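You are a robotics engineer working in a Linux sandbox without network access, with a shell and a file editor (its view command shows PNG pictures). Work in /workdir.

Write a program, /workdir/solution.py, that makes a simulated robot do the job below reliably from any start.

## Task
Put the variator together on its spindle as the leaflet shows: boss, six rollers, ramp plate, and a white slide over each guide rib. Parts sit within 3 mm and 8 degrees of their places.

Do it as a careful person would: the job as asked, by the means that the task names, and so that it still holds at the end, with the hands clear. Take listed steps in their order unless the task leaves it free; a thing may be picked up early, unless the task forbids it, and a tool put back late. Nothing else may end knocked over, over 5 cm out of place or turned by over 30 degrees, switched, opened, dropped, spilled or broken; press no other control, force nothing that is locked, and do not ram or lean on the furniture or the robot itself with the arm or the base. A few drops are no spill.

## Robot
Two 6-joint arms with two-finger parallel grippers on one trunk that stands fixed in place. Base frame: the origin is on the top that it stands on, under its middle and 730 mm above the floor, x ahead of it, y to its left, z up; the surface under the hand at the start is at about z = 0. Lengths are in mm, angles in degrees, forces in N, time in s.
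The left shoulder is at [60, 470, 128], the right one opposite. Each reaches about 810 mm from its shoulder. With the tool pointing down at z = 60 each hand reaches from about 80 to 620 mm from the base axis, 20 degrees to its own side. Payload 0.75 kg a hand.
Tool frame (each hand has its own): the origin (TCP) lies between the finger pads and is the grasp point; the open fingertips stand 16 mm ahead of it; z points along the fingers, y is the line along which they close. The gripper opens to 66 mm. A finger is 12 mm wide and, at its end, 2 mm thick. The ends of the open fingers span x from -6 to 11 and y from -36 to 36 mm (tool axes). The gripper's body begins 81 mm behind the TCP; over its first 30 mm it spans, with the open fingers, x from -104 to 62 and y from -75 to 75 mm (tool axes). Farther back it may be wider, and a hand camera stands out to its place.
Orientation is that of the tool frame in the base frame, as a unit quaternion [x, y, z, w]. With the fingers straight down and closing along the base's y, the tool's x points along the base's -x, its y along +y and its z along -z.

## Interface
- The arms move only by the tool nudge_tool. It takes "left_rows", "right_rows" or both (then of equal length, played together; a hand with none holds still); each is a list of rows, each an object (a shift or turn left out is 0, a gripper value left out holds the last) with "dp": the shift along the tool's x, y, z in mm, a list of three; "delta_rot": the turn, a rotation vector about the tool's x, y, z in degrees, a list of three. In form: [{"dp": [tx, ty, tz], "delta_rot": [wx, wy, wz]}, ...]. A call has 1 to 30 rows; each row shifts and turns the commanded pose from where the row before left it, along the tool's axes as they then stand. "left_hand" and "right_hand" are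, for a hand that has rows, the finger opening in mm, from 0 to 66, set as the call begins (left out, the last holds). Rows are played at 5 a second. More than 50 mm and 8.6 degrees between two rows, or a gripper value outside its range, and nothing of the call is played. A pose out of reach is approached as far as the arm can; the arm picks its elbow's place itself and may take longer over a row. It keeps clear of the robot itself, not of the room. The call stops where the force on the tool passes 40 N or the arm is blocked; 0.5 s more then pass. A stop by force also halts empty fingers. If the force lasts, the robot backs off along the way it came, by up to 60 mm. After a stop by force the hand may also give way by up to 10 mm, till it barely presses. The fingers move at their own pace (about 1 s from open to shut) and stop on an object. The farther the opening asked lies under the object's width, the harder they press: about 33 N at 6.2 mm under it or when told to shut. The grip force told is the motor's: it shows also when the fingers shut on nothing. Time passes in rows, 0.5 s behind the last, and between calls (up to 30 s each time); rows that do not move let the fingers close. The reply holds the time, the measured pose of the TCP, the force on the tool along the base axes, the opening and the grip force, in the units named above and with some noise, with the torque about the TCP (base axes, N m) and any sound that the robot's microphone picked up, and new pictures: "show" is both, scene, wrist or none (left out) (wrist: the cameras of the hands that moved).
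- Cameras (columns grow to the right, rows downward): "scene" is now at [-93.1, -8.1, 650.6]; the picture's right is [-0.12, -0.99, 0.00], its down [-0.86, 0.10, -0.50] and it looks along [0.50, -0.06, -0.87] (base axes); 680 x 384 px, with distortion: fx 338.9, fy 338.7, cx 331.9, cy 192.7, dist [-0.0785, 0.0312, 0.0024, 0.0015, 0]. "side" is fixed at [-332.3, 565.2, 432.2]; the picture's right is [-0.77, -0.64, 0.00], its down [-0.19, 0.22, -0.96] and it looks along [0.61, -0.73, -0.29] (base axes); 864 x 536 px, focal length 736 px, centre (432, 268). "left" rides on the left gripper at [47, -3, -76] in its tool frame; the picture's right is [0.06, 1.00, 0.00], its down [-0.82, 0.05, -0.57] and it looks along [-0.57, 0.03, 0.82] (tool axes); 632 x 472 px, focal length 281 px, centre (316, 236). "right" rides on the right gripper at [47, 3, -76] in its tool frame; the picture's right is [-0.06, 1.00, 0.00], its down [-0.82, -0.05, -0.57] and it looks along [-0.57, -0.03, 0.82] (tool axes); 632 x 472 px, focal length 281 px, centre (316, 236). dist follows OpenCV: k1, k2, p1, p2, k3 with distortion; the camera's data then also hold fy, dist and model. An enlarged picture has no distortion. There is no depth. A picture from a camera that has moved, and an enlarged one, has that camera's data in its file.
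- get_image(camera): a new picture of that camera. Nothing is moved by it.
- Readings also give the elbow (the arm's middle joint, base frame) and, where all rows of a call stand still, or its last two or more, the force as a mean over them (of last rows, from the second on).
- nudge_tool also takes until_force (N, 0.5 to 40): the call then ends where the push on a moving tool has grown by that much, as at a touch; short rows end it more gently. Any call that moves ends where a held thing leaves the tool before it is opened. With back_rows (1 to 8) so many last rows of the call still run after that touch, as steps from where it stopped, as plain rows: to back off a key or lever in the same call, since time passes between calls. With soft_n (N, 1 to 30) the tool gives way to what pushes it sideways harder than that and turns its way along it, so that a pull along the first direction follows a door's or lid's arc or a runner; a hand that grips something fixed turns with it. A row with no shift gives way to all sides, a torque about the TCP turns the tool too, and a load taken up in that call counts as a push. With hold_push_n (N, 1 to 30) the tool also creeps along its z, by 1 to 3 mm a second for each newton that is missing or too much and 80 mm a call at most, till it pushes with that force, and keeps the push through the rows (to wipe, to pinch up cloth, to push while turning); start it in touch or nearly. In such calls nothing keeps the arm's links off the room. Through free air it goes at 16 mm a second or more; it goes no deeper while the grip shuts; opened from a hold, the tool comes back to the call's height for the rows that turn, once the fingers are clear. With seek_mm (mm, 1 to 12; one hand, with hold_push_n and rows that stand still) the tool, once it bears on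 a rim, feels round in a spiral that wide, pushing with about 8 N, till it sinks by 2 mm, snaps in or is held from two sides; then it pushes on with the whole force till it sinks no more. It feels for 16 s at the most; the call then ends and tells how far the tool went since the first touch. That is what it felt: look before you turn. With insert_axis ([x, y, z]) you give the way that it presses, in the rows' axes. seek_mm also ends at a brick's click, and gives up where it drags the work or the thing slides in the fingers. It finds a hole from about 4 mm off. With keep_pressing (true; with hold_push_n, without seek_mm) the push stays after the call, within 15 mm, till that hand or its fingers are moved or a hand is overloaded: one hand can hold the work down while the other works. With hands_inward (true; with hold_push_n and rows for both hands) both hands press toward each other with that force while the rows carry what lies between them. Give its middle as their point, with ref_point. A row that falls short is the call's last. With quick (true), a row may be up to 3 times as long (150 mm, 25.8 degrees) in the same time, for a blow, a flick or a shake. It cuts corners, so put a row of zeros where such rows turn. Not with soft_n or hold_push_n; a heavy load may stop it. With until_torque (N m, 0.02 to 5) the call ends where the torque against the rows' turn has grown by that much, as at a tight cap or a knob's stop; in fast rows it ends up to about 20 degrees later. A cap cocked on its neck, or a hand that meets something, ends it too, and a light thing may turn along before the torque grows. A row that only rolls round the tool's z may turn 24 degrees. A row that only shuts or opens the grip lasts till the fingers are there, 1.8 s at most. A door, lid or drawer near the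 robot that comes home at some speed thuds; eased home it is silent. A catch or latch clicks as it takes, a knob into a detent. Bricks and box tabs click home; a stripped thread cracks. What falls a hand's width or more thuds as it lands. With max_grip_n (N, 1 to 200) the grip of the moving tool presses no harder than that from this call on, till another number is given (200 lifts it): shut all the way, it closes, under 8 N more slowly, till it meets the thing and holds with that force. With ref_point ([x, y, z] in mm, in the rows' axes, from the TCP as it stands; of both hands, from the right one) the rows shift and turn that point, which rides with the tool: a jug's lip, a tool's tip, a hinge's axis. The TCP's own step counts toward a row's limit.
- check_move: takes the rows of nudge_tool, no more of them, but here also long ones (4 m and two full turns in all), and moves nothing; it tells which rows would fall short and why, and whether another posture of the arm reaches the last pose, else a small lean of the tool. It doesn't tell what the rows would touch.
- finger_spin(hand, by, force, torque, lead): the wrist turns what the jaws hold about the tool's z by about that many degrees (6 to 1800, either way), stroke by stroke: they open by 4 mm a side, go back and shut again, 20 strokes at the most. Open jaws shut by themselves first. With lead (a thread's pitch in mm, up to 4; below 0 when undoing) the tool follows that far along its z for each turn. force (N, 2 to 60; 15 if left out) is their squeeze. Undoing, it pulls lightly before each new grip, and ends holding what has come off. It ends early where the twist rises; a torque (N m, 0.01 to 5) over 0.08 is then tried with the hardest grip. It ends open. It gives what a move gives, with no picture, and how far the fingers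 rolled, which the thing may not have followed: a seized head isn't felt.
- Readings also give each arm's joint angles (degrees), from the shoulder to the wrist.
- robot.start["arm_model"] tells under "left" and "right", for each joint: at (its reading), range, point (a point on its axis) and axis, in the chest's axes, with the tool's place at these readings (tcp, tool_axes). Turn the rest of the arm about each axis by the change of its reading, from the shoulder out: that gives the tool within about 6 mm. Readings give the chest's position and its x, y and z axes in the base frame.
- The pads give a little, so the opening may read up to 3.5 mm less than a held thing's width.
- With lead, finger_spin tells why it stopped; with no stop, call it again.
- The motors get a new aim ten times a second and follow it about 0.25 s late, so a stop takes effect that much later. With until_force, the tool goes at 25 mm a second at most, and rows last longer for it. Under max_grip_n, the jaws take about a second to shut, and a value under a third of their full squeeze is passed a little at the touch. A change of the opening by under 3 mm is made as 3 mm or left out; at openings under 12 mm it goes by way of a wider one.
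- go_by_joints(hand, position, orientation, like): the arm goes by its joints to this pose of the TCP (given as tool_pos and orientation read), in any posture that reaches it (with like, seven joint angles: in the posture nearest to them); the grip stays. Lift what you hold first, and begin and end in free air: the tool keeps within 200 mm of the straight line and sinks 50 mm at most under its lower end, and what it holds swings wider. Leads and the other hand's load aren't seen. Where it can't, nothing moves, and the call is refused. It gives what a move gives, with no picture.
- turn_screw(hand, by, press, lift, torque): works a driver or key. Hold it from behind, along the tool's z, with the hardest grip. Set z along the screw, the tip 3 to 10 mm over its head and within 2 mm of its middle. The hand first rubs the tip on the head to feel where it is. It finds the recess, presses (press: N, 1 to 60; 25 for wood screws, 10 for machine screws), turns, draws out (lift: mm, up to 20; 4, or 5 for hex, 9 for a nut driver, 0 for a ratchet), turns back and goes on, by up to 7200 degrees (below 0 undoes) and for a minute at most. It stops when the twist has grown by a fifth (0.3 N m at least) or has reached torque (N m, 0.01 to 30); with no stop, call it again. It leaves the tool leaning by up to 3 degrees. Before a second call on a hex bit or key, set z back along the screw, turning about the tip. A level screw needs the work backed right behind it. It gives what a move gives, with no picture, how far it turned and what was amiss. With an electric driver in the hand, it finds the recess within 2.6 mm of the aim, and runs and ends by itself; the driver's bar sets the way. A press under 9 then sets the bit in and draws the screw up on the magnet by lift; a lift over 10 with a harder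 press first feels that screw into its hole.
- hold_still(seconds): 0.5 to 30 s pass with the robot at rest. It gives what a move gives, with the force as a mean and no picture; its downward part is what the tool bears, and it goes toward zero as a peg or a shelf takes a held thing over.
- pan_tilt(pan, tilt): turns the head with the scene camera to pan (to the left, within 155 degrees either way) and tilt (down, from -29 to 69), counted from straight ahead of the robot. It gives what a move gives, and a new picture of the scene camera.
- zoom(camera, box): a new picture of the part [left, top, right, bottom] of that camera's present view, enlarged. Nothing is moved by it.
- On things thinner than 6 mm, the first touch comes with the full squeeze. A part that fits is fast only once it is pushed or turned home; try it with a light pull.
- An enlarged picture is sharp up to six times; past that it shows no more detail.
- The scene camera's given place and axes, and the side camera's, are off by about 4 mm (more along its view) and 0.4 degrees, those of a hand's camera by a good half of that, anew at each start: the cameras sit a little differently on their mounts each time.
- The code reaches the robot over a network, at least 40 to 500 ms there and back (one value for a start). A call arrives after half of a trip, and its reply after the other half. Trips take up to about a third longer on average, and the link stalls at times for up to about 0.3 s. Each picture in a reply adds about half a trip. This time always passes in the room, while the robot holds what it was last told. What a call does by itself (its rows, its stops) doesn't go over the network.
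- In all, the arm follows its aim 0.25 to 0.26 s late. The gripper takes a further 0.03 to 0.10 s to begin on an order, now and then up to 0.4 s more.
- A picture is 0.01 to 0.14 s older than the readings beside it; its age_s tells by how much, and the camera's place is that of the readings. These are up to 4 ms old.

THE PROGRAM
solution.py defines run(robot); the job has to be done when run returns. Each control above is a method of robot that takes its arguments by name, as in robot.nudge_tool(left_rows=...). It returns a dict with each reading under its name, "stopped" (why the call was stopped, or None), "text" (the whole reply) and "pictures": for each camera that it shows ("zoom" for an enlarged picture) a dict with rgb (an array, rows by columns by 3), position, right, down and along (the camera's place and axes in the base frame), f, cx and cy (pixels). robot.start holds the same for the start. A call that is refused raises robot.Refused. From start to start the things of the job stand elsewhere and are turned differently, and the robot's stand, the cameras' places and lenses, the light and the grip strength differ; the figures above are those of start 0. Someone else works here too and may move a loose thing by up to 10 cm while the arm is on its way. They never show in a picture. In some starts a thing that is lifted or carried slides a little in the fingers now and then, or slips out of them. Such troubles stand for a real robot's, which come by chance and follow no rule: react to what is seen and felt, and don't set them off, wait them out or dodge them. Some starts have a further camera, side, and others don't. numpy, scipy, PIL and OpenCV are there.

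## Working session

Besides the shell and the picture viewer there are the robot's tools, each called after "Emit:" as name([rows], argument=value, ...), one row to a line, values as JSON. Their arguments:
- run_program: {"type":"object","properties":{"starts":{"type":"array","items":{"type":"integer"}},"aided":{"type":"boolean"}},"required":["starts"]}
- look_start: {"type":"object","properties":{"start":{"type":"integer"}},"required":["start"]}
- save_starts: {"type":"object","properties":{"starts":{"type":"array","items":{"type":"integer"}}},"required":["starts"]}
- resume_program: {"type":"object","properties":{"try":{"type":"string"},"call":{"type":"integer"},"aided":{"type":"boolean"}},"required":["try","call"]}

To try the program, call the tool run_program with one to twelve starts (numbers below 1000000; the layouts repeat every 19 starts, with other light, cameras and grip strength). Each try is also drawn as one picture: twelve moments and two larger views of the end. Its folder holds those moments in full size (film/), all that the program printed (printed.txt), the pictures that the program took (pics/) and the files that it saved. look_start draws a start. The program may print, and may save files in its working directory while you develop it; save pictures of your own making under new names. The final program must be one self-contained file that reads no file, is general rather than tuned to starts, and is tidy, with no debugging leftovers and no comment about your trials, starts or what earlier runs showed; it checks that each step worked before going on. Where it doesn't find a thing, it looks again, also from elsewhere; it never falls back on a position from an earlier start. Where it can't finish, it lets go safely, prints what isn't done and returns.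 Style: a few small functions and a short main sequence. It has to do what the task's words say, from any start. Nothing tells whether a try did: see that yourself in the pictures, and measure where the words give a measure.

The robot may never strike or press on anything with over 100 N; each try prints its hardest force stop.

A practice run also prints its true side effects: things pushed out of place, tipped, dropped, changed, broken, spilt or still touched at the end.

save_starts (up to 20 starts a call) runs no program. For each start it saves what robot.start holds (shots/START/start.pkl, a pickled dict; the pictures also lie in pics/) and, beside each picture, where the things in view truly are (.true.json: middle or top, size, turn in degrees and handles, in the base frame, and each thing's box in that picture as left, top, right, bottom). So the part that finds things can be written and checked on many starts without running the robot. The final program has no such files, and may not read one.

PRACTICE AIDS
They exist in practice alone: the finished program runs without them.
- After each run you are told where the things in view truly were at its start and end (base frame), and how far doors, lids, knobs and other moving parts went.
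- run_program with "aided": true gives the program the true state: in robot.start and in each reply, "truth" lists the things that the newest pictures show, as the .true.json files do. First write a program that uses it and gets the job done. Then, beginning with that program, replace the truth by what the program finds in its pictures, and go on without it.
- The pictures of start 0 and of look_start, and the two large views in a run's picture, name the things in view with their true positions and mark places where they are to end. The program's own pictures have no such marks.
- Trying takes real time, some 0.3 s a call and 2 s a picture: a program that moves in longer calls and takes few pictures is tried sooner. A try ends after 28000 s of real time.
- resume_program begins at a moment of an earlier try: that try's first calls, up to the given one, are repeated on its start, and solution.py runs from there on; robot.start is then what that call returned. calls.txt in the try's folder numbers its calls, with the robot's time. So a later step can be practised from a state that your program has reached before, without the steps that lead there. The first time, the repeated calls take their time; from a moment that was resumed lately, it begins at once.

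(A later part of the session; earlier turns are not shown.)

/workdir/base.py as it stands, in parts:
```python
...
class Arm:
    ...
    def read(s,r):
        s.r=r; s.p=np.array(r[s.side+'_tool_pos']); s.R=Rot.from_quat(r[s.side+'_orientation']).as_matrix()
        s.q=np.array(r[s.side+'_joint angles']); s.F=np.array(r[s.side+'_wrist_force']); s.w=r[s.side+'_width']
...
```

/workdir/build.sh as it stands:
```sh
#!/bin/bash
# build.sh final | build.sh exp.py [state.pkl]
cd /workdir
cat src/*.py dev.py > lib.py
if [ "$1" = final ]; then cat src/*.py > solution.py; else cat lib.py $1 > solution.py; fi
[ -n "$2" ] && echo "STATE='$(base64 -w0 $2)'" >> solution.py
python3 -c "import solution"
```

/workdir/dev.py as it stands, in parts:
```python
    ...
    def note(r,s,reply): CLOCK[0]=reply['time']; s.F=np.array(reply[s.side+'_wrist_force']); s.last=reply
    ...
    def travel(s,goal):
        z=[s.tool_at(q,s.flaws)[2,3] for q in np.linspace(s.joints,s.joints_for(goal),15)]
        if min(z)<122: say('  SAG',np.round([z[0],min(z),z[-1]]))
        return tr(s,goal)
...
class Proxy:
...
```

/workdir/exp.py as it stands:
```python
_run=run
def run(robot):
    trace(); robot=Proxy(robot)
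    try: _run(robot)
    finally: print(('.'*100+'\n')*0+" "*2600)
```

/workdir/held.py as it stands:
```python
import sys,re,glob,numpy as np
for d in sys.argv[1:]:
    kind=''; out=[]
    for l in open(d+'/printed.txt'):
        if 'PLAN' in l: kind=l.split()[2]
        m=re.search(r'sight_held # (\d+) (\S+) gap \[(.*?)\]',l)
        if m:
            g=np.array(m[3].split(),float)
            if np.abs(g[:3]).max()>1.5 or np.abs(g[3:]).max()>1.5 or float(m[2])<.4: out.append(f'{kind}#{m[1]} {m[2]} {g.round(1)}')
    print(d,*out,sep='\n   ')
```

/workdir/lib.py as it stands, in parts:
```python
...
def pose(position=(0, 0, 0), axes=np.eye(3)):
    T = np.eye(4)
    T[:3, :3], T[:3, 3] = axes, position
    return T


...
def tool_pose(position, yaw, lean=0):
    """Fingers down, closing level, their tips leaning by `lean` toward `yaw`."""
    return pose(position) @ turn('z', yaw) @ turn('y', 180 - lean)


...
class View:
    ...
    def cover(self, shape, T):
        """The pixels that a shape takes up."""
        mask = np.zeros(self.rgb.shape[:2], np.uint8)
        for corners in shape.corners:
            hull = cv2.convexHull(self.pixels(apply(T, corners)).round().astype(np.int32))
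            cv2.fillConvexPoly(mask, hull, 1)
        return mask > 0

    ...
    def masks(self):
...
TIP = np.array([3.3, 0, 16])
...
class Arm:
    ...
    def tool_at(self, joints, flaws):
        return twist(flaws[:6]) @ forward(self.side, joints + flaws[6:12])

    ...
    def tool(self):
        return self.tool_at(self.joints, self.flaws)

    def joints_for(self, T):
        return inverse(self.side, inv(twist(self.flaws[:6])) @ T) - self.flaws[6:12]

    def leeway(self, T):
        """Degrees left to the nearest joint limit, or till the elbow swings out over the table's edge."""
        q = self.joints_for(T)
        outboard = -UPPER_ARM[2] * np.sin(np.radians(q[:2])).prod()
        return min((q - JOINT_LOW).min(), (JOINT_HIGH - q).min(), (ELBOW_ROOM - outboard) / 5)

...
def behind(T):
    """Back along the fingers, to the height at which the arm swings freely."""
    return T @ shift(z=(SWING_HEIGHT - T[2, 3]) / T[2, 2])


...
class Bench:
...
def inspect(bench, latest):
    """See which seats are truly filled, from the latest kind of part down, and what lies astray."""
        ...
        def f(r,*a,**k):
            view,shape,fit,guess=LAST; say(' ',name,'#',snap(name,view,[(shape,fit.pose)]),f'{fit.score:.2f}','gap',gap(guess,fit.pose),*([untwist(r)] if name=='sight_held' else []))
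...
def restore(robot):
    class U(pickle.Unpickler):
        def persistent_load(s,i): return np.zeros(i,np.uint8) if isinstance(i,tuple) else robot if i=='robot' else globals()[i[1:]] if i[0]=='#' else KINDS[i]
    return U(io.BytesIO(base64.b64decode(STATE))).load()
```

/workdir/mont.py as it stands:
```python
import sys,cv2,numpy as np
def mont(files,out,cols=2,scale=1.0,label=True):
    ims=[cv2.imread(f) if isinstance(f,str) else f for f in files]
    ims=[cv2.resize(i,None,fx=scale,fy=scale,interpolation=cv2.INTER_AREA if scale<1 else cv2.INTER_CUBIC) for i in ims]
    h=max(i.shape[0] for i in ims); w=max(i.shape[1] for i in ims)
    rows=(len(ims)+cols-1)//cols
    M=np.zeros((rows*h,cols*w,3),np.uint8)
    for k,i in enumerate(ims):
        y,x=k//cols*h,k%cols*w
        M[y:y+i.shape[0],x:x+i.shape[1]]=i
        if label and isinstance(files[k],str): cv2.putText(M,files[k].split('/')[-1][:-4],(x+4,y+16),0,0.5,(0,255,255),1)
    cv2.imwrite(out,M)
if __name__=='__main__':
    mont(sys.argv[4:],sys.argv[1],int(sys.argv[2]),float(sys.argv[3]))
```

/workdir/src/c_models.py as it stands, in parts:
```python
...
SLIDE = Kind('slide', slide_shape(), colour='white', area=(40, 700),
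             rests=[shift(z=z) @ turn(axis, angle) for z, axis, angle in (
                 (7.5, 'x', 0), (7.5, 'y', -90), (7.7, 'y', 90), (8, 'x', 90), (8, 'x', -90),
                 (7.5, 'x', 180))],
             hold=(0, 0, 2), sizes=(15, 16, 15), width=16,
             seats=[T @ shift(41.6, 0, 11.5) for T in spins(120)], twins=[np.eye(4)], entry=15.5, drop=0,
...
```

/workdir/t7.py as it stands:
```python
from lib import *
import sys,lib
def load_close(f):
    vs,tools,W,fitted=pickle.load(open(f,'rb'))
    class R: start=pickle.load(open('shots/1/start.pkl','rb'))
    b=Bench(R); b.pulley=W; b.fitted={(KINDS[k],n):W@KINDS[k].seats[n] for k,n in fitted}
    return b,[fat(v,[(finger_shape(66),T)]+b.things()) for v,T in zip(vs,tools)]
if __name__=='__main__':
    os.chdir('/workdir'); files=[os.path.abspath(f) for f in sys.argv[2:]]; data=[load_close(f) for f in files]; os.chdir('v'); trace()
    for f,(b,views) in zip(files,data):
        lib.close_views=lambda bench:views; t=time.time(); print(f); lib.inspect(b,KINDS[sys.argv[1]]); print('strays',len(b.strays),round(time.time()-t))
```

View /workdir/v/a.png

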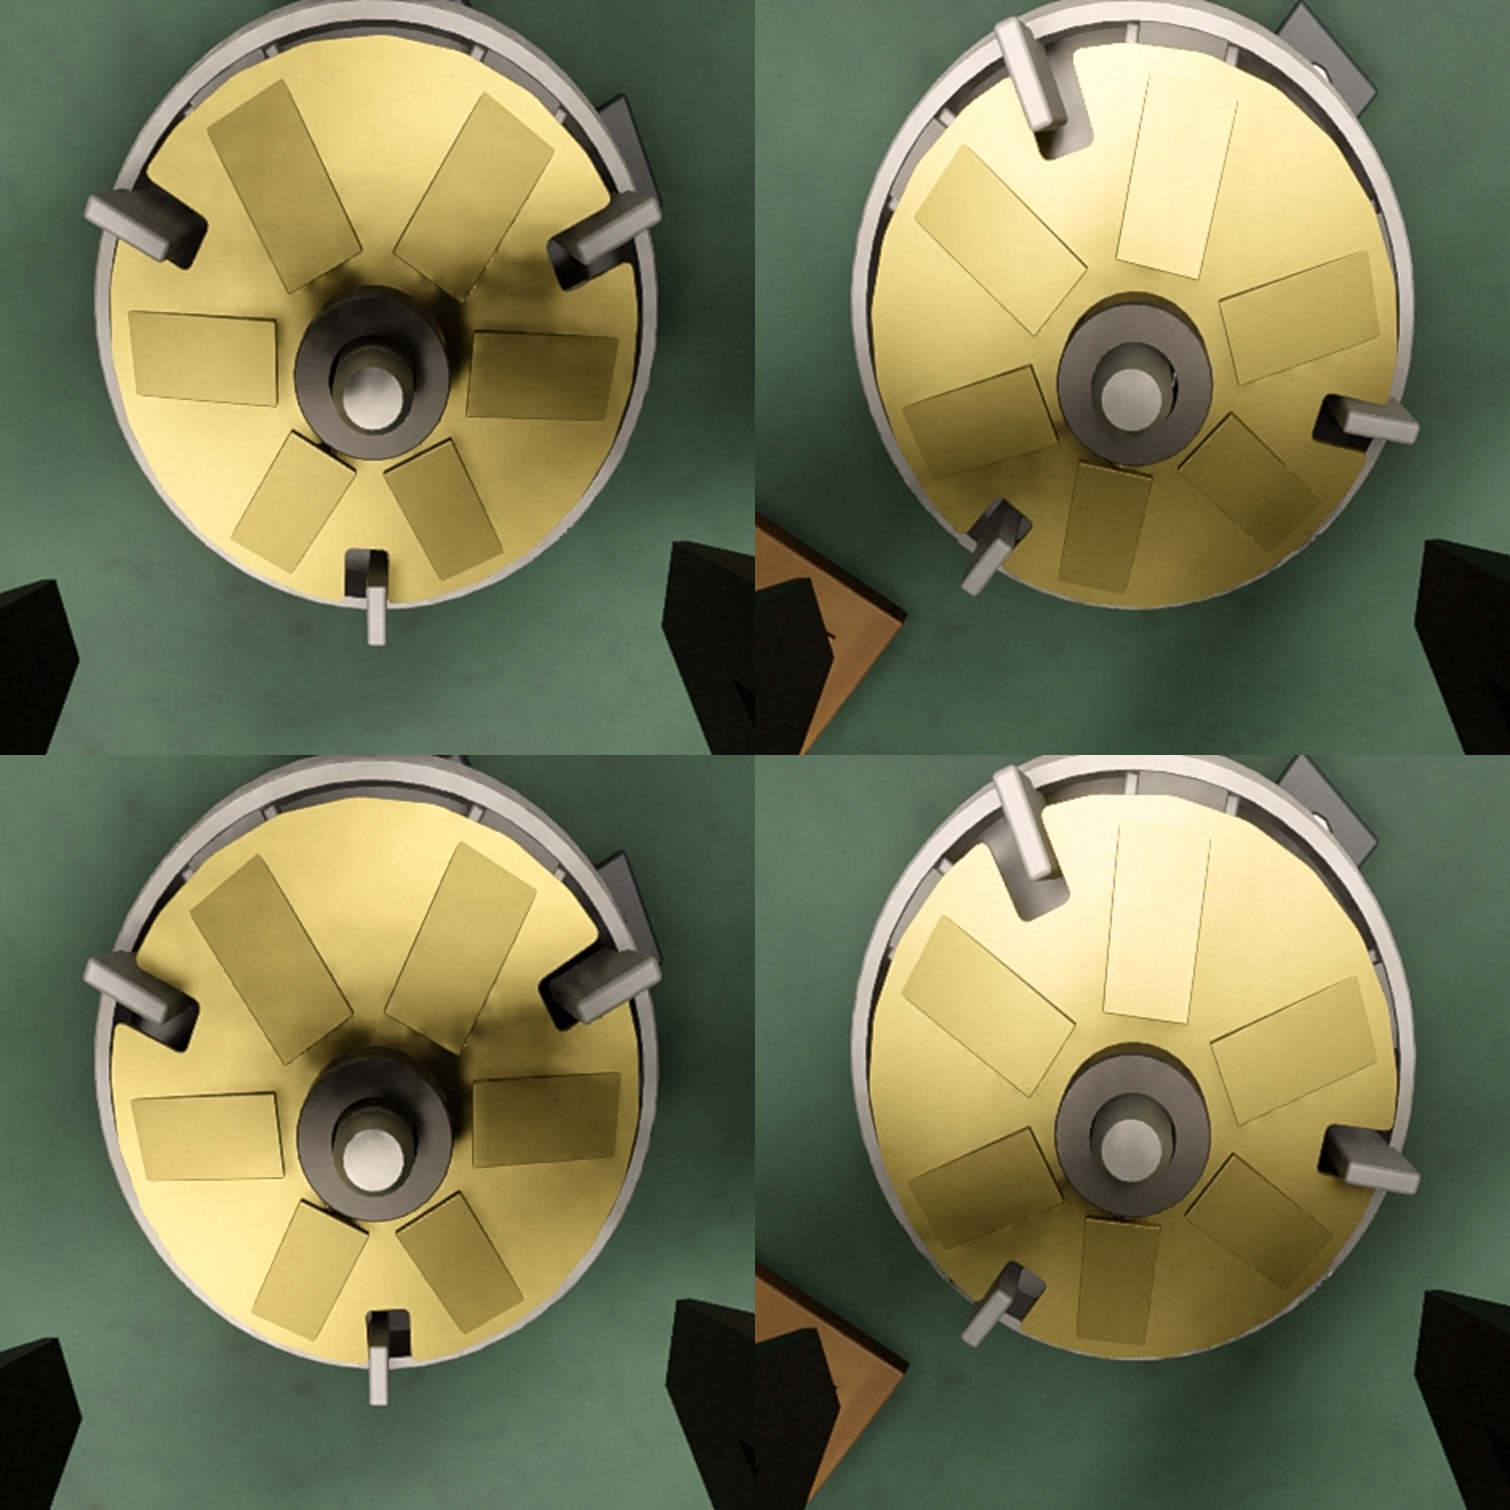

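```bash
cd /workdir; cat > sl.py <<'E'
import sys,re,glob,numpy as np
for d in sys.argv[1:]:
    print('==',d); kind='';ta=0;n=0
    for l in open(d+'/printed.txt'):
        w=l.split()
        if 'PLAN' in l:
            kind=w[2]; seat=re.search(r'seat (\S+)',l)[1]; first=True
        if 'seated ramp' in l: print('    plate',w[4],l[l.index('['):].strip())
        if 'seated slide' in l and 'True' in l: print('      slide',l[l.index('['):].strip())
        if kind=='slide' and seat!='None':
            if 'sight_held' in l: held=np.array(l[l.rindex('[')+1:l.rindex(']')].split(),float)[:3]
            if 'approach' in l: ta=float(w[0]); ap=l[l.index('['):].strip()
            if '!!' in l: seat='None'
            if ' sink' in l and n<9: n+=1; print('  seat',seat,w[2],f'{float(w[0])-ta:.1f}s','held',held,'ap',ap,l[l.index('['):].strip())
E
python3 sl.py runs/029_start2 runs/030_start{0,4,6} runs/032_start1 runs/034_start{5,7,8,12,11} 2>&1 | cut -c1-150 | grep -v "plate False" | head -120
```

```text
== runs/029_start2
  seat 2 True 1.8s held [ 2.82 -0.1  16.72] ap [ 0.42 -0.16  0.71] [-0.16  0.11 -0.27] [0.8 0.6 3.2]
  seat 1 True 5.1s held [ 3.44  0.06 18.93] ap [0.47 0.21 0.57] [ 0.07 -0.2  -2.33] [-0.7  0.7  6.6]
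  seat 0 True 4.6s held [ 2.62  0.02 17.75] ap [-0.2  -0.37  1.87] [0.19 0.52 2.9 ] [-2.3 -2.7 13.7]
== runs/030_start0
  seat 1 True 3.9s held [ 2.6  -0.19 18.15] ap [-0.49 -0.19 -0.18] [-0.06  0.32  3.45] [-2.6 -2.8 14.1]
  seat 2 True 4.2s held [ 2.81 -0.05 17.87] ap [-0.7   0.09 -0.53] [0.36 0.62 3.35] [-2.5 -4.4 13.6]
  seat 0 True 3.9s held [ 1.55 -0.11 15.72] ap [-0.86  0.19  1.23] [ 0.52  0.5  -2.55] [0.6 1.  9.7]
== runs/030_start4
  seat 1 True 4.4s held [ 3.22  0.08 18.57] ap [ 0.26  0.11 -0.2 ] [ 0.4  -0.17  3.29] [-2.3 -4.4 15.3]
  seat 2 True 1.7s held [ 1.5   0.08 17.62] ap [ 0.11 -0.15 -0.46] [0.21 0.1  0.4 ] [0.2 0.7 2.2]
  seat 0 True 1.7s held [ 3.07  0.09 18.16] ap [ 0.81  0.23 -0.32] [-0.26 -0.12 -2.16] [0.2 1.4 4.2]
== runs/030_start6
  seat 0 True 1.7s held [ 3.03  0.08 18.25] ap [0.53 0.08 0.9 ] [-0.15 -0.23  0.09] [1.3 0.9 2.4]
  seat 1 True 1.6s held [ 2.62 -0.1  14.8 ] ap [-0.27  0.02  0.5 ] [-0.04  0.29 -0.01] [0.2 0.  2.9]
  seat 2 True 1.7s held [ 1.98  0.05 17.56] ap [-0.25 -0.45  0.89] [ 0.17 -0.09 -0.4 ] [0.6 1.4 2.9]
== runs/032_start1
    plate True [-0.1 -0.1  0.6  0.3  0.8 -0.1]
  seat 0 True 1.6s held [ 3.67  0.06 18.27] ap [ 0.82 -0.44  2.2 ] [-1.06 -0.98 -0.85] [-1.8 -0.6  3.1]
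  seat 1 True 1.6s held [ 2.86 -0.02 16.42] ap [0.43 0.38 0.57] [ 0.13 -0.08  0.16] [-0.6 -0.3  3.8]
  seat 2 True 4.0s held [ 3.37 -0.07 15.73] ap [ 0.   -0.54 -0.18] [-0.01  0.48  2.67] [-3.3 -3.5 18. ]
      slide [-0.5  0.2  0.4 -0.7  0.   0.1]
      slide [-0.2 -0.1 -0.1 -0.1  1.1 -0.4]
    plate True [ 0.3  0.5  0.8 -0.3  0.1  0.6]
      slide [-0.5  0.3  0.3 -0.1 -0.4  0.3]
      slide [-0.2 -0.2 -0.1 -1.1  0.9 -0.5]
    plate True [0.3 0.5 0.7 0.  0.4 0.5]
      slide [-0.5  0.2  0.2 -0.7  0.   0.1]
    plate True [ 0.3  0.4  0.9 -0.6 -0.2  0.4]
      slide [-0.3 -0.4  0.4 -0.3 -0.1 -0.6]
    plate True [ 0.5 -0.3  0.9  0.7  0.3 -0.7]
      slide [-0.6 -0.3  0.4 -0.2 -0.1 -0.5]
    plate True [ 0.2 -0.6 -0.3 -0.3  0.1 -0.3]
      slide [-0.7 -0.3  0.2 -0.1 -0.1 -0.6]
    plate True [ 0.1 -0.1  0.6  0.3  0.7 -1.1]
  seat 1 True 1.6s held [ 2.61 -0.03 16.96] ap [-0.51  0.55 -0.09] [ 0.59 -0.3  -0.11] [ 0.6 -0.5  3.6]
  seat 2 True 4.2s held [ 3.85 -0.06 16.59] ap [ 0.53 -0.4  -0.12] [-0.04  0.57 -2.36] [-0.2 -0.6  9. ]
      slide [-0.4  0.2  0.5 -0.1 -0.1 -0.1]
      slide [ 0.  -0.3 -0.2 -0.7 -2.2 -0.6]
      slide [-0.9 -0.2  0.1 -0.8 -2.2 -0.3]
    plate True [ 0.3  0.4  1.  -0.3  0.   0. ]
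== runs/034_start5
    plate True [-0.   0.   0.1  1.3  0.5  3.1]
  seat 1 False 11.1s held [ 2.94  0.08 18.04] ap [0.85 0.38 1.15] [ 1.71 -0.71  3.57] [-2.4 -4.9 16.8]
  seat 1 False 11.0s held [ 2.79  0.04 18.4 ] ap [-0.12 -0.15 -0.32] [ 1.61 -0.56  3.37] [-1.3 -3.7 17.2]
  seat 1 False 11.8s held [ 2.8  -0.04 18.46] ap [-0.1  -0.13 -2.01] [ 1.02 -1.44  3.2 ] [-0.8 -5.5 17.3]
  seat 1 False 10.9s held [ 2.69 -0.12 18.6 ] ap [-0.26 -0.22  1.06] [2.17 0.02 3.03] [-0.3 -2.7 14.4]
    plate True [ 0.2 -0.4 -0.1 -0.2 -0.2  0. ]
  seat 1 True 2.1s held [ 2.26  0.08 15.76] ap [-0.65 -0.08  0.11] [ 0.64 -0.98  1.09] [-0.1  0.2  1.1]
  seat 0 True 2.1s held [ 4.39  0.16 18.  ] ap [-0.34  0.31  1.93] [-1.12 -0.13 -0.33] [0.4 0.8 3. ]
  seat 2 True 6.7s held [ 2.54 -0.   17.69] ap [-0.57 -0.03  0.27] [ 0.36  0.68 -1.88] [-6.1 -5.   0.8]
      slide [-0.2  0.   0.1 -0.  -1.8 -0.1]
      slide [ 0.5  0.1 -0.5  0.4 -0.7  1.2]
      slide [-0.3  0.4  0.1 -0.2 -0.8 -0.2]
    plate True [ 0.3  0.3  0.1  1.1  0.5 -0. ]
== runs/034_start7
    plate True [-0.6 -0.1 -0.1  0.9  0.4  0.1]
  seat 1 False 9.7s held [ 3.24  0.09 18.26] ap [-0.89  0.17 -0.74] [ 1.36 -0.7   3.04] [-0.9 -2.1 14.5]
  seat 1 False 9.5s held [ 3.060e+00 -1.000e-02  1.863e+01] ap [-0.64 -0.47 -0.7 ] [ 1.81 -0.66  2.7 ] [-0.8 -3.  16.4]
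  seat 1 False 9.5s held [ 2.97 -0.09 18.65] ap [-0.05 -0.09 -0.24] [ 1.29 -1.37  2.83] [-3.  -9.4 16.2]
  seat 1 True 1.8s held [ 3.15 -0.06 18.41] ap [-0.54 -0.07  0.23] [ 2.11 -0.39 -0.3 ] [0.6 2.  2.8]
  seat 0 False 10.8s held [ 2.88  0.16 18.06] ap [-1.18  0.4  -1.71] [-0.99 -0.09  3.49] [-2.  -4.5 13.5]
  seat 0 True 8.8s held [ 2.95  0.18 17.94] ap [-0.77 -0.88  3.07] [-0.4  -0.76  1.36] [2.2 5.2 1.5]
  seat 2 True 1.8s held [ 2.46  0.04 19.67] ap [-0.89 -0.42  0.25] [-0.15  0.65  0.59] [0.5 1.2 1.8]
      slide [ 0.3 -0.4  0.1 -0.4  0.6  0.1]
      slide [ 0.4  0.3 -0.5  0.8 -0.8 -0.1]
      slide [ 0.5 -0.4  0.1 -0.4 -0.8 -0.2]
    plate True [-0.6 -0.1 -0.2  0.8  0.2  0. ]
== runs/034_start8
    plate True [-0.   0.5  0.   1.1  0.4  0.4]
  seat 1 True 1.8s held [ 3.05 -0.02 17.74] ap [0.37 0.23 0.7 ] [ 1.15 -0.15 -0.25] [0.5 1.2 3.4]
  seat 2 True 1.9s held [ 2.67  0.08 16.09] ap [0.54 0.11 0.79] [-0.15  1.35  0.76] [0.7 1.7 2.2]
  seat 0 True 1.8s held [ 3.53  0.08 17.07] ap [ 0.15 -0.12  1.96] [-1.06  0.07 -1.73] [0.3 1.2 3.9]
      slide [ 0.2  0.1 -0.  -0.5 -2.4 -0.4]
      slide [ 0.7  0.  -0.8  0.8 -1.2  0.1]
      slide [ 0.1 -0.3  0.2 -1.  -0.8 -0.1]
    plate True [-0.1  0.4  1.2 -0.3 -0.3 -0. ]
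== runs/034_start12
    plate True [-0.4 -0.2  0.5  1.4  0.7  0.2]
  seat 0 True 1.8s held [ 1.99  0.14 16.93] ap [-0.16 -0.12 -0.66] [-1.05 -0.05 -0.8 ] [-0.5 -0.1  3.5]
  seat 1 True 1.9s held [ 2.53 -0.22 17.88] ap [ 0.35 -0.48  0.09] [ 1.04 -0.88 -0.08] [1.8 0.6 2.3]
  seat 2 True 1.8s held [ 3.65 -0.1  18.38] ap [0.19 0.35 0.72] [-0.37  1.59  0.14] [1.  2.3 2.4]
      slide [-0.1 -0.1  0.5 -0.4  0.2 -0.4]
      slide [ 0.4  0.1 -0.3  2.2 -0.5 -0.6]
      slide [ 0.4  0.2  0.2  4.8 -0.7  0.9]
    plate True [-0.4 -0.4  0.1  1.1  0.6 -0. ]
== runs/034_start11
    plate True [-0.   0.1 -0.4 -0.8  2.7  1.6]
  seat 1 True 1.6s held [ 2.35 -0.08 17.35] ap [ 0.63  0.49 -0.1 ] [ 2.15 -0.74  0.98] [0.  0.6 3.4]
  seat 2 True 1.6s held [ 2.65 -0.12 18.86] ap [ 0.58 -0.48  0.09] [-0.13  1.15 -0.18] [0.2 1.4 4.5]
```

```bash
cd /workdir; for s in 5 7; do echo == $s; awk '/PLAN ramp/{p=1} /PLAN slide/{p=0} p' runs/034_start$s/printed.txt | grep -vE "seated (roller|boss)" | cut -c1-170 | head -40; done
```

```text
== 5
 438.9 PLAN ramp plate [ 366. -275.    0.] rest 0  right yaw 30 lean 0 w 28 cost 2.1 -> seat 0 [280. -72.  58.] lean 0 cost 1.2
 446.1   sight_part # 31 0.75 gap [ 0.65 -0.05 -0.46 -0.04  0.11  0.18]
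 453.0    approach True [ 1.21 -1.49 -0.57]
 463.0   sight_held # 32 0.55 gap [ 0.05  0.38  0.03  0.23 -0.06 -0.16] [  1.69   0.09  23.55 115.54 137.77   0.21]
 463.0   pulley_error # 33 0.58 gap [ 0.25  0.33 -0.    0.   -0.    0.02]
 470.3    approach True [ 0.31  0.34 -0.5 ]
 474.0    sink True [-0.23 -0.21 -0.09] [0.1 2.4 6.3]
 485.3   pulley_error # 34 0.76 gap [ 0.01  0.14 -0.05  0.    0.01  0.  ]
 491.6   pulley_error # 35 0.73 gap [ 0.04 -0.04 -0.04 -0.01  0.   -0.01]
 491.6   seated ramp plate True 0.69 0.69 [-0.   0.   0.1  1.3  0.5  3.1]
 495.0   recognise slide 0.66 [ 159. -188.    8.] rest 0
== 7
 572.1 PLAN ramp plate [375. -52.   0.] rest 0  right yaw -165 lean 0 w 28 cost 1.5 -> seat 0 [281. -68.  58.] lean 0 cost 1.2
 579.7   sight_part # 40 0.74 gap [ 0.63 -0.07 -0.59  0.1  -0.04 -0.11]
 603.8    approach True [-0.13  0.1  -0.49]
 615.2   sight_held # 41 0.42 gap [-0.32 -0.14  0.55 -0.08  0.26  0.33] [   3.82   -0.08   22.93  139.91 -113.     -0.35]
 615.2   pulley_error # 42 0.51 gap [ 0.26  0.28  0.01  0.   -0.   -0.02]
 621.4    approach True [-0.17 -0.46  0.7 ]
 624.6    sink False [ 0.67 -0.09 10.72] [-2.5 -6.3 19.9]
 626.7   sight_held # 43 0.41 gap [-0.22 -0.02  0.59 -0.1   0.24 -0.27] [   4.04   -0.06   22.33  140.09 -112.6    -0.71]
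 626.7   pulley_error # 44 0.49 gap [ 0.09 -0.1  -0.01  0.   -0.   -0.01]
 644.7    approach True [ 0.42 -0.32  0.4 ]
 647.7    sink False [ 0.04  0.43 10.83] [-2.8 -3.2 19.4]
 650.0   sight_held # 45 0.43 gap [-0.17 -0.12  0.36 -0.25  0.36  0.27] [   4.23   -0.13   21.98  139.71 -112.85   -1.36]
 650.0   pulley_error # 46 0.50 gap [ 0.07 -0.16 -0.01  0.   -0.    0.01]
 655.9    approach True [-0.06 -0.58  0.25]
 659.2    sink False [ 0.43 -0.21 10.72] [-4.5 -7.3 19.8]
 661.4   sight_held # 47 0.42 gap [-0.05  0.01  0.18 -0.07  0.12  0.13] [   4.27   -0.11   21.8   139.55 -112.97   -1.57]
 661.4   pulley_error # 48 0.45 gap [ 0.17 -0.2  -0.01 -0.   -0.   -0.  ]
 667.4    approach True [ 0.29  0.26 -0.43]
 670.6    sink False [ 0.42  0.69 10.49] [-1.9 -1.9 17.9]
 670.6   !! advance the ramp plate does not go in
Setback: the ramp plate does not go in
 682.3    approach True [ 0.38 -0.07 -0.55]
 683.9    sink True [ 0.02 -0.26 -0.85] [-0.1  0.6  0.2]
 694.3   pulley_error # 49 0.78 gap [-0.13  0.17 -0.06 -0.    0.01  0.01]
 700.0   pulley_error # 50 0.79 gap [ 0.16  0.03 -0.04 -0.   -0.01  0.02]
 700.0   seated ramp plate False 0.31 0.13 [-0.2 -0.5  1.6  1.4 -0.4  2.1]
 702.9   recognise ramp plate 0.83 [110. -41.   0.] rest 0
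 702.9 PLAN ramp plate [110. -41.   0.] rest 0  right yaw 75 lean 0 w 28 cost 1.2 -> seat 0 [281. -68.  58.] lean 0 cost 1.2
 709.6   sight_part # 51 0.78 gap [-0.15  0.12 -0.58 -0.17  0.15 -0.13]
 715.4    approach True [-0.55 -0.46  1.25]
 724.1   sight_held # 52 0.61 gap [ 0.29  0.28 -0.35 -0.19  0.05 -0.24] [   3.5     0.07   22.08    5.15 -179.79   -0.21]
 724.1   pulley_error # 53 0.63 gap [ 0.04 -0.05  0.01 -0.    0.   -0.01]
 743.0    approach True [-1.03  0.75  1.03]
 746.2    sink True [-0.27 -0.19  0.54] [1.7 2.2 0.3]
 755.8   pulley_error # 54 0.73 gap [-0.33  0.01 -0.1  -0.    0.01  0.03]
 761.3   pulley_error # 55 0.75 gap [ 0.    0.17  0.03  0.01  0.   -0.04]
 761.3   seated ramp plate True 0.71 0.71 [-0.6 -0.1 -0.1  0.9  0.4  0.1]
 764.0   recognise slide 0.76 [164. -77.   8.] rest 0
```

```bash
cd /workdir; python3 mont.py v/a.png 2 1.2 runs/034_start5/031_*.jpg runs/034_start5/032_*.jpg runs/034_start7/040_*.jpg runs/034_start7/041_*.jpg
```

```text
(no output)
```

View /workdir/v/a.png

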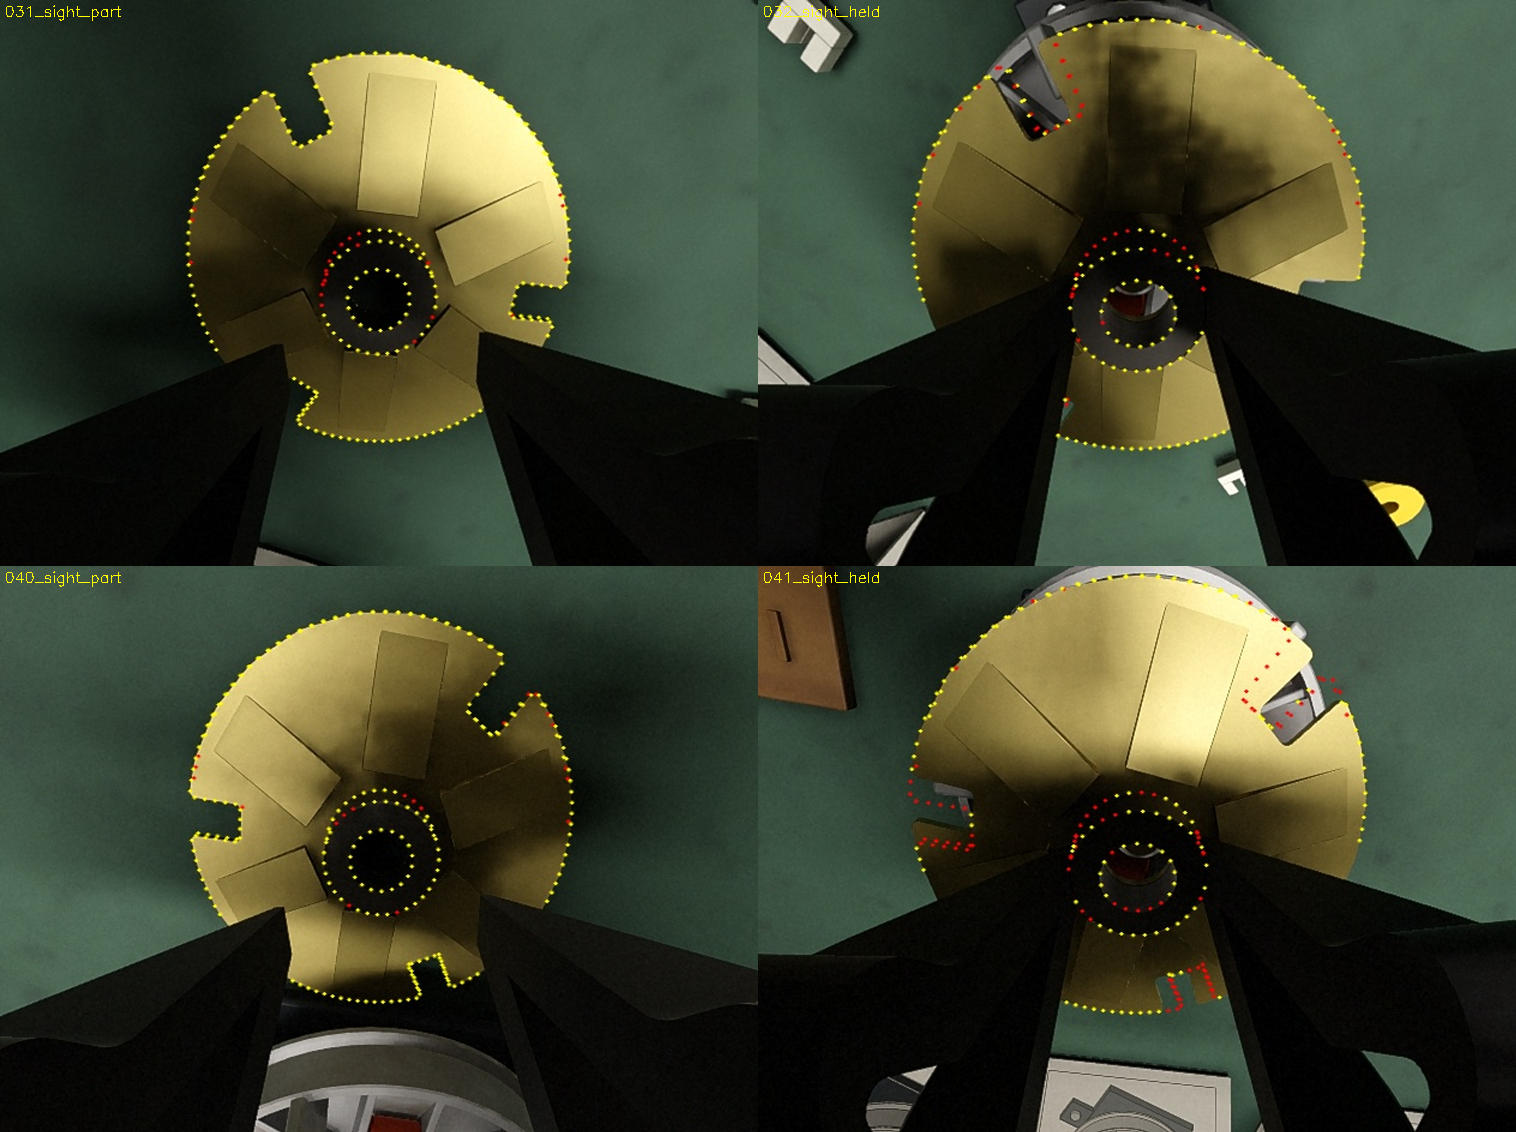

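```bash
cd /workdir; python3 held.py runs/030_start* runs/032* runs/034* | cut -c1-110 | head -50; grep -h "left the tool\|no longer\|not seen in" runs/0[23]*/printed.txt | cut -c1-120 | sort | uniq -c | head; tail -32 runs/034_start11/printed.txt | cut -c1-170
```

```text
runs/030_start0
   slide#55 0.64 [ 0.8  0.4  1.9 -0.2  0.3  0.2]
runs/030_start1
   roller#24 0.34 [-0.  -0.   0.1  0.   0.   0.1]
   roller#26 0.39 [ 0.  -0.1  0.  -0.  -0.  -0. ]
   roller#28 0.34 [ 0.   0.   0.1  0.  -0.   0.1]
runs/030_start3
   boss#8 0.61 [ 0.   0.1  1.6  0.5 -0.4 -0. ]
   roller#47 0.58 [-0.  -0.2  1.5  0.   0.  -0. ]
runs/030_start4
runs/030_start5
   boss#7 0.55 [-0.2 -1.   0.9 -2.6  0.8 -0. ]
runs/030_start6
   boss#8 0.60 [-0.  -0.   1.7  0.2 -0.2 -0. ]
   slide#48 0.70 [-0.9  0.6  2.1 -0.6 -0.9 -0.2]
runs/032_start1
   boss#13 0.53 [-0.2 -0.3  1.6 -0.2 -0.  -0. ]
runs/034_start11
runs/034_start12
   roller#21 0.39 [ 0.2 -0.   0.6 -0.  -0.   0.2]
runs/034_start5
runs/034_start7
runs/034_start8
runs/034_start9
   boss#14 0.55 [-0.2 -0.2  2.7 -0.   0.  -0. ]
   slide#47 0.62 [ 0.1  0.  -0.2 -0.7 -1.6 -0.3]
      1   76.0   !! approach the left arm was stopped (stopped in row 6 (left hand): the held thing left the tool; the commanded
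      1  421.5   !! advance the right arm was stopped (stopped in row 6 (right hand): the held thing left the tool; the commande
      1 1371.4   !! advance the right arm was stopped (stopped in row 7 (right hand): the held thing left the tool; the commande
      1 1538.6   !! advance the right arm was stopped (stopped in row 4 (right hand): the held thing left the tool; the commande
      1 Setback: the left arm was stopped (stopped in row 6 (left hand): the held thing left the tool; the commanded pose is now
      1 Setback: the right arm was stopped (stopped in row 4 (right hand): the held thing left the tool; the commanded pose is n
      1 Setback: the right arm was stopped (stopped in row 7 (right hand): the held thing left the tool; the commanded pose is n
1589.6 PLAN slide [404. 113.   8.] rest 0  left yaw -2 lean 10 w 16 cost 1.9 -> seat None [ 140. -115.    8.] lean 10 cost 2.5
1597.4   sight_part # 150 0.72 gap [ 1.59  0.43 -3.21  0.11 -0.75 -0.38]
1608.0    approach True [ 0.67 -0.15 -0.78]
1621.5    approach True [-1.13  0.3  -0.17]
1622.8    sink True [-0.01 -0.35 -0.43] [ 0.6 -0.8  6.7]
1631.2   recognise slide 0.72 [ 140. -115.    8.] rest 0
1631.2 PLAN slide [ 140. -115.    8.] rest 0  right yaw 90 lean 0 w 16 cost 1.7 -> seat 2 [ 335. -114.   61.] lean 0 cost 3.8
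1637.1   sight_part # 151 0.62 gap [ 0.43  0.53 -2.14  0.94  0.09  0.28]
1642.3    approach True [ 0.16  0.13 -0.21]
1650.4   sight_held # 152 0.67 gap [ 0.13  0.46 -0.64  0.24 -0.06 -0.51] [   2.65   -0.12   18.86 -179.94   -0.79   -0.37]
1650.4   pulley_error # 153 0.66 gap [-0.06  0.4   0.   -0.01  0.   -0.  ]
1656.2    approach True [ 0.58 -0.48  0.09]
1657.8    sink True [-0.13  1.15 -0.18] [0.2 1.4 4.5]
1664.4   recognise slide 0.72 [453.  98.   8.] rest 0
1664.4 PLAN slide [453.  98.   8.] rest 0  left yaw 175 lean -10 w 16 cost 2.0 -> seat None [ 140. -115.    8.] lean -10 cost 2.6
1671.5   sight_part # 154 0.69 gap [ 0.28  0.35 -4.06  0.17 -0.36 -0.55]
1687.8    approach True [-0.55  1.35  0.2 ]
1692.9   !! advance the left arm cannot go there (it found no way there; nothing moved)
Setback: the left arm cannot go there (it found no way there; nothing moved)
Setback: the left arm cannot go there (it found no way there; nothing moved)
Setback: the left arm cannot go there (it found no way there; nothing moved)
Setback: the left arm cannot go there (it found no way there; nothing moved)
Setback: the left arm cannot go there (it found no way there; nothing moved)
Setback: the left arm cannot go there (it found no way there; nothing moved)
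Setback: the left arm cannot go there (it found no way there; nothing moved)
Setback: the left arm cannot go there (it found no way there; nothing moved)
Setback: the left arm cannot go there (it found no way there; nothing moved)
Setback: the left arm cannot go there (it found no way there; nothing moved)
Setback: the left arm cannot go there (it found no way there; nothing moved)
Setback: the left arm cannot go there (it found no way there; nothing moved)
Not fitted: 1 x slide
                                                                                                                                                                          
```

```bash
cd /workdir; ls runs/034_start11/state* | sort -V | tail -2; tail -24 runs/034_start11/calls.txt | cut -c1-200 | head -14; cat > t10.py <<'E'
from lib import *
import lib,glob
lib.STATE=base64.b64encode(open(sorted(glob.glob('runs/034_start11/state*'),key=lambda f:int(f.split('_')[-1][:-4]))[-1],'rb').read())
class U(pickle.Unpickler):
    def find_class(s,m,n): return super().find_class('lib' if m in('solution','__main__') else m,n)
b=lib.restore(None)
arm=b.left
A=behind(tool_pose((453,98,10),175,-10)@pose(-TIP))
for yaw in range(0,360,30):
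    B=behind(tool_pose((140,-115,10),yaw,-10)@pose(-TIP))
    qa,qb=arm.joints_for(A),arm.joints_for(B)
    P=np.array([arm.tool_at(q,arm.flaws)[:3,3] for q in np.linspace(qa,qb,11)])
    print(yaw,round(arm.leeway(B)),qa.round(),qb.round(),P[:,2].min().round(),norm(P-np.linspace(P[0],P[-1],11),axis=1).max().round())
print(b.right.tool[:3,3])
E
python3 t10.py
```

```text
runs/034_start11/state_1028.pkl
runs/034_start11/state_1051.pkl
1047 1656.2 s nudge_tool
1048 1657.8 s nudge_tool
1049 1659.2 s nudge_tool
1050 1661.3 s nudge_tool
1051 1662.7 s nudge_tool
1052 1664.4 s go_by_joints
1053 1664.5 s zoom
1054 1664.7 s zoom
1055 1666.7 s check_move
1056 1669.5 s go_by_joints
1057 1671.5 s nudge_tool
1058 1671.6 s zoom
1059 1673.5 s nudge_tool
1060 1675.0 s nudge_tool
0 -15 [  47.   28.   67.   -7.   78. -138.] [ 76.  60.  11.  11. 112.  79.] 129.0 41.0
30 -6 [  47.   28.   67.   -7.   78. -138.] [ 76.  54.  20.  10. 103. 108.] 138.0 37.0
60 19 [  47.   28.   67.   -7.   78. -138.] [ 78.  41.  45.   7.  87. 137.] 138.0 28.0
90 -2 [  47.   28.   67.   -7.   78. -138.] [ 81.  37.  53.   2.  81. 170.] 138.0 29.0
120 12 [  47.   28.   67.   -7.   78. -138.] [  84.   38.   51.   -4.   83. -156.] 138.0 32.0
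150 12 [  47.   28.   67.   -7.   78. -138.] [  87.   45.   38.   -8.   92. -125.] 138.0 37.0
180 -15 [  47.   28.   67.   -7.   78. -138.] [ 88.  59.  11. -10. 109. -97.] 134.0 50.0
210 -15 [  47.   28.   67.   -7.   78. -138.] [ 87.  60.  11.  -9. 113. -67.] 125.0 49.0
240 -15 [  47.   28.   67.   -7.   78. -138.] [ 85.  61.  11.  -6. 117. -38.] 119.0 47.0
270 -15 [  47.   28.   67.   -7.   78. -138.] [ 83.  61.  11.  -1. 118.  -9.] 116.0 45.0
300 -15 [  47.   28.   67.   -7.   78. -138.] [ 80.  61.  11.   4. 118.  20.] 117.0 43.0
330 -15 [  47.   28.   67.   -7.   78. -138.] [ 77.  60.  11.   8. 115.  50.] 121.0 42.0
[ 334.4  -111.64  138.96]
```

```bash
cd /workdir; tail -11 runs/034_start11/calls.txt | cut -c1-200; cat exp2.py
```

```text
1060 1675.0 s nudge_tool
1061 1676.2 s nudge_tool
1062 1678.6 s nudge_tool
1063 1680.4 s nudge_tool
1064 1681.9 s nudge_tool
1065 1684.3 s nudge_tool
1066 1686.3 s nudge_tool
1067 1687.8 s nudge_tool
1068 1689.2 s nudge_tool
1069 1690.8 s nudge_tool
1070 1692.9 s nudge_tool
def run(robot):
    robot=Proxy(robot); bench=restore(robot); arm=bench.right; kind=SLIDE
    _, part, grip, drop, bench.obstacles = next_move(bench); pick(bench,part,grip); held=bench.load.held
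    over = raised(drop.target, kind.entry + 12); arm.travel(above(over@inv(held))); arm.move(over@inv(held))
    view = arm.look((arm.tool @ held)[:3, 3], 130, bench.things()); held = sight_held(arm, view, kind, held)
    view.blockers[1] = kind.shape, arm.tool @ held
    target=pulley_error(bench, view) @ drop.target
    def rel(): return untwist(inv(target)@arm.tool@held)[:3].round(1)
    for x,y in [(0,0),(0,1),(0,-1),(-1,0),(-1.5,1),(-1.5,-1),(0,0),(1,1),(1,-1),(-2,0),(0,0),(0,0)]:
        T=target@shift(x,y,0)
        arm.approach(raised(T@inv(held),kind.entry+3),(0.7,0.5,2.5)); out=[rel()]
        arm.step(T@inv(held)); out.append(rel())
        arm.step(raised(T@inv(held),-2)); out.append(rel())
        if rel()[2]>1:
          for u,v in ((3,0),(2,3),(2,-3),(0,0)):
            arm.step(target@shift(u,v,-2)@inv(held)); out.append(rel())
        print(x,y,*out)
```

```bash
cd /workdir; cat > exp2.py <<'E'
def run(robot):
    robot=Proxy(robot); bench=restore(robot); arm=bench.left
    for a in bench.arms: a.note(robot.start)
    q0=arm.joints.copy(); print(q0, bench.right.tool[:3,3])
    def go(q):
        try: arm.travel(arm.tool_at(np.array(q,float),arm.flaws)); print('ok',np.round(q),arm.joints.round()); return True
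        except Trouble as e: print('no',np.round(q),str(e)[28:]); return False
    for q in ([78,41,45,7,87,137],[78,41,45,7,87,90],[78,41,45,7,87,30],[84,38,51,-4,83,-156],[*q0[:5],137],[*q0[:5],60],[62,34,56,0,82,0]):
        if go(q): go(q0)
    go([62,34,56,0,82,0]); go([78,41,45,7,87,137])
E
./build.sh exp2.py runs/034_start11/state_1051.pkl
```

```text
(no output)
```

Emit:
resume_program(try="034_start11", call=1070)

```text
start 11: the program ran to its end; ended at 1722 s after 13 calls; force stops 0; side effects: vario slide0 is still touched; picture: runs/035_start11/film.png
truly, at the start (base frame, mm): variator boss middle [396.0, 4.0, 19.0], turned 52.0 degrees; ramp plate middle [438.0, -277.0, 7.0], turned 103.0 degrees; roller weight middle [196.0, 102.0, 9.0], turned -82.0 degrees; roller weight middle [413.0, -137.0, 9.0], turned -129.0 degrees; roller weight middle [482.0, -57.0, 9.0], turned 138.0 degrees; roller weight middle [148.0, -104.0, 9.0], turned 112.0 degrees; roller weight middle [213.0, 41.0, 9.0], turned -108.0 degrees; roller weight middle [455.0, -146.0, 9.0], turned -100.0 degrees; plate slide middle [455.0, 101.0, 8.0], turned 175.0 degrees; plate slide middle [406.0, 116.0, 8.0], turned -2.0 degrees; plate slide middle [268.0, 7.0, 8.0], turned 170.0 degrees; new float middle [272.0, 135.0, 11.0], turned -90.0 degrees; roller holder middle [292.0, -245.0, 5.0], turned -90.0 degrees; cracked float middle [427.0, 230.0, 11.0], turned -90.0 degrees; bowl nut middle [327.0, 365.0, 7.0], turned -90.0 degrees; jet baffle middle [267.0, 360.0, 5.0], turned -90.0 degrees
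truly, at the end (base frame, mm): variator boss middle [154.0, -2.0, 19.0], turned -22.0 degrees; ramp plate middle [337.0, -69.0, 60.0], turned -88.0 degrees; roller weight middle [350.0, -92.0, 43.0], turned 120.0 degrees; roller weight middle [325.0, -48.0, 43.0], turned -60.0 degrees; roller weight middle [312.0, -69.0, 43.0], turned 0.0 degrees; roller weight middle [362.0, -70.0, 43.0], turned 0.0 degrees; roller weight middle [350.0, -48.0, 43.0], turned -120.0 degrees; roller weight middle [324.0, -93.0, 43.0], turned 61.0 degrees; plate slide middle [148.0, -97.0, 106.0], turned 60.0 degrees; plate slide middle [337.0, -112.0, 63.0], turned -90.0 degrees; plate slide middle [301.0, -49.0, 63.0], turned 149.0 degrees; roller holder middle [292.0, -245.0, 5.0], turned -90.0 degrees; new float middle [272.0, 135.0, 11.0], turned -90.0 degrees; cracked float middle [427.0, 230.0, 11.0], turned -90.0 degrees; leaflet middle [626.0, -179.0, 133.0], turned -92.0 degrees
[  47.24   28.56   66.79   -6.34   77.76 -138.23] [ 275.09 -391.24  275.36]
no [ 78  41  45   7  87 137]  (it found no way there; nothing moved)
no [78 41 45  7 87 90]  (it found no way there; nothing moved)
no [78 41 45  7 87 30]  (it found no way there; nothing moved)
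ok [  84   38   51   -4   83 -156] [  84.   38.   52.   -4.   83. -156.]
ok [  47.   29.   67.   -6.   78. -138.] [  47.   28.   67.   -6.   78. -138.]
ok [ 47.  29.  67.  -6.  78. 137.] [ 47.  29.  67.  -6.  78. 137.]
ok [  47.   29.   67.   -6.   78. -138.] [  47.   29.   66.   -7.   78. -138.]
ok [47. 29. 67. -6. 78. 60.] [47. 30. 67. -6. 78. 60.]
ok [  47.   29.   67.   -6.   78. -138.] [  48.   28.   66.   -7.   78. -138.]
ok [62 34 56  0 82  0] [62. 36. 56.  0. 82. -0.]
ok [  47.   29.   67.   -6.   78. -138.] [  47.   28.   67.   -7.   78. -138.]
ok [62 34 56  0 82  0] [62. 36. 55.  1. 83. -0.]
ok [ 78  41  45   7  87 137] [ 78.  43.  44.   7.  87. 137.]
```

```bash
cd /workdir; cat > t11.py <<'E'
from t7 import *
fs=lib.find_stray
def find_stray(b,views,kind,p):
    r=fs(b,views,kind,p)
    if r.score>0.33:
        fr=lambda c:[round(v.masks[c][v.cover(kind.shape,r.pose)].mean(),2) for v in views]
        print('   ',round(r.score,2),r.pose[:3,3].round(),'white',*fr('white'),'grey',*fr('grey'),'gold',*fr('gold'))
    return r
iss=lib.is_seated
def is_seated(views,kind,seat):
    r=iss(views,kind,seat)
    if r and kind is SLIDE:
        fr=lambda c:[round(v.masks[c][v.cover(kind.shape,seat)].mean(),2) for v in views]
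        print('    seated','white',*fr('white'),'grey',*fr('grey'),'gold',*fr('gold'))
    return r
lib.find_stray=find_stray; lib.is_seated=is_seated
for f in sys.argv[1:]:
    b,views=load_close(f); lib.close_views=lambda bench:views; print(f); lib.inspect(b,SLIDE)
E
ls runs/032_start1/close* | sort -V | tr '\n' ' '; python3 t11.py runs/034_start9/close_{621,720,879}.pkl runs/034_start5/close_{338,471}.pkl $(ls runs/032_start1/close* | sort -V | sed -n 4,6p) runs/034_start12/close_465.pkl
```

```text
runs/032_start1/close_104.pkl runs/032_start1/close_353.pkl runs/032_start1/close_386.pkl runs/032_start1/close_472.pkl runs/032_start1/close_499.pkl runs/032_start1/close_524.pkl runs/032_start1/close_551.pkl runs/032_start1/close_578.pkl runs/032_start1/close_605.pkl runs/032_start1/close_662.pkl runs/034_start9/close_621.pkl
    0.48 [312. -53.  60.] white 0.21 0.68 grey 0.39 0.89 gold 0.36 0.02
    0.38 [321. -60.  77.] white 0.15 0.69 grey 0.29 0.77 gold 0.46 0.2
runs/034_start9/close_720.pkl
    0.44 [315. -52.  59.] white 0.18 0.74 grey 0.35 0.93 gold 0.48 0.04
    0.39 [327. -58.  89.] white 0.12 0.69 grey 0.25 0.7 gold 0.46 0.16
runs/034_start9/close_879.pkl
    0.42 [313. -45.  59.] white 0.21 0.77 grey 0.26 0.86 gold 0.3 0.03
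    0.39 [322. -56.  86.] white 0.16 0.87 grey 0.28 0.95 gold 0.26 0.04
runs/034_start5/close_338.pkl
    0.44 [243. -54.  64.] white 0.15 0.63 grey 0.36 0.81 gold 0.46 0.08
    0.36 [247. -36.  63.] white 0.09 0.74 grey 0.1 0.84 gold 0.32 0.01
runs/034_start5/close_471.pkl
    seated white 0.82 0.73 grey 0.9 0.84 gold 0.09 0.13
    seated white 0.72 0.93 grey 0.75 0.96 gold 0.24 0.02
    seated white 0.28 0.65 grey 0.87 0.89 gold 0.09 0.09
runs/032_start1/close_472.pkl
    seated white 0.78 0.82 grey 0.87 0.88 gold 0.11 0.09
    seated white 0.73 0.93 grey 0.76 0.95 gold 0.21 0.03
    0.49 [ 341. -160.   65.] white 0.69 0.84 grey 0.85 0.92 gold 0.12 0.06
runs/032_start1/close_499.pkl
    seated white 0.79 0.81 grey 0.88 0.89 gold 0.1 0.09
    seated white 0.74 0.93 grey 0.77 0.95 gold 0.21 0.04
runs/032_start1/close_524.pkl
    seated white 0.78 0.81 grey 0.87 0.88 gold 0.11 0.09
    0.38 [303. -91.  64.] white 0.18 0.68 grey 0.29 0.87 gold 0.42 0.01
    0.36 [301. -98.  73.] white 0.2 0.49 grey 0.34 0.74 gold 0.21 0.21
runs/034_start12/close_465.pkl
    seated white 0.81 0.75 grey 0.88 0.82 gold 0.11 0.17
    seated white 0.73 0.94 grey 0.76 0.96 gold 0.23 0.03
    seated white 0.29 0.68 grey 0.82 0.81 gold 0.16 0.13
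```

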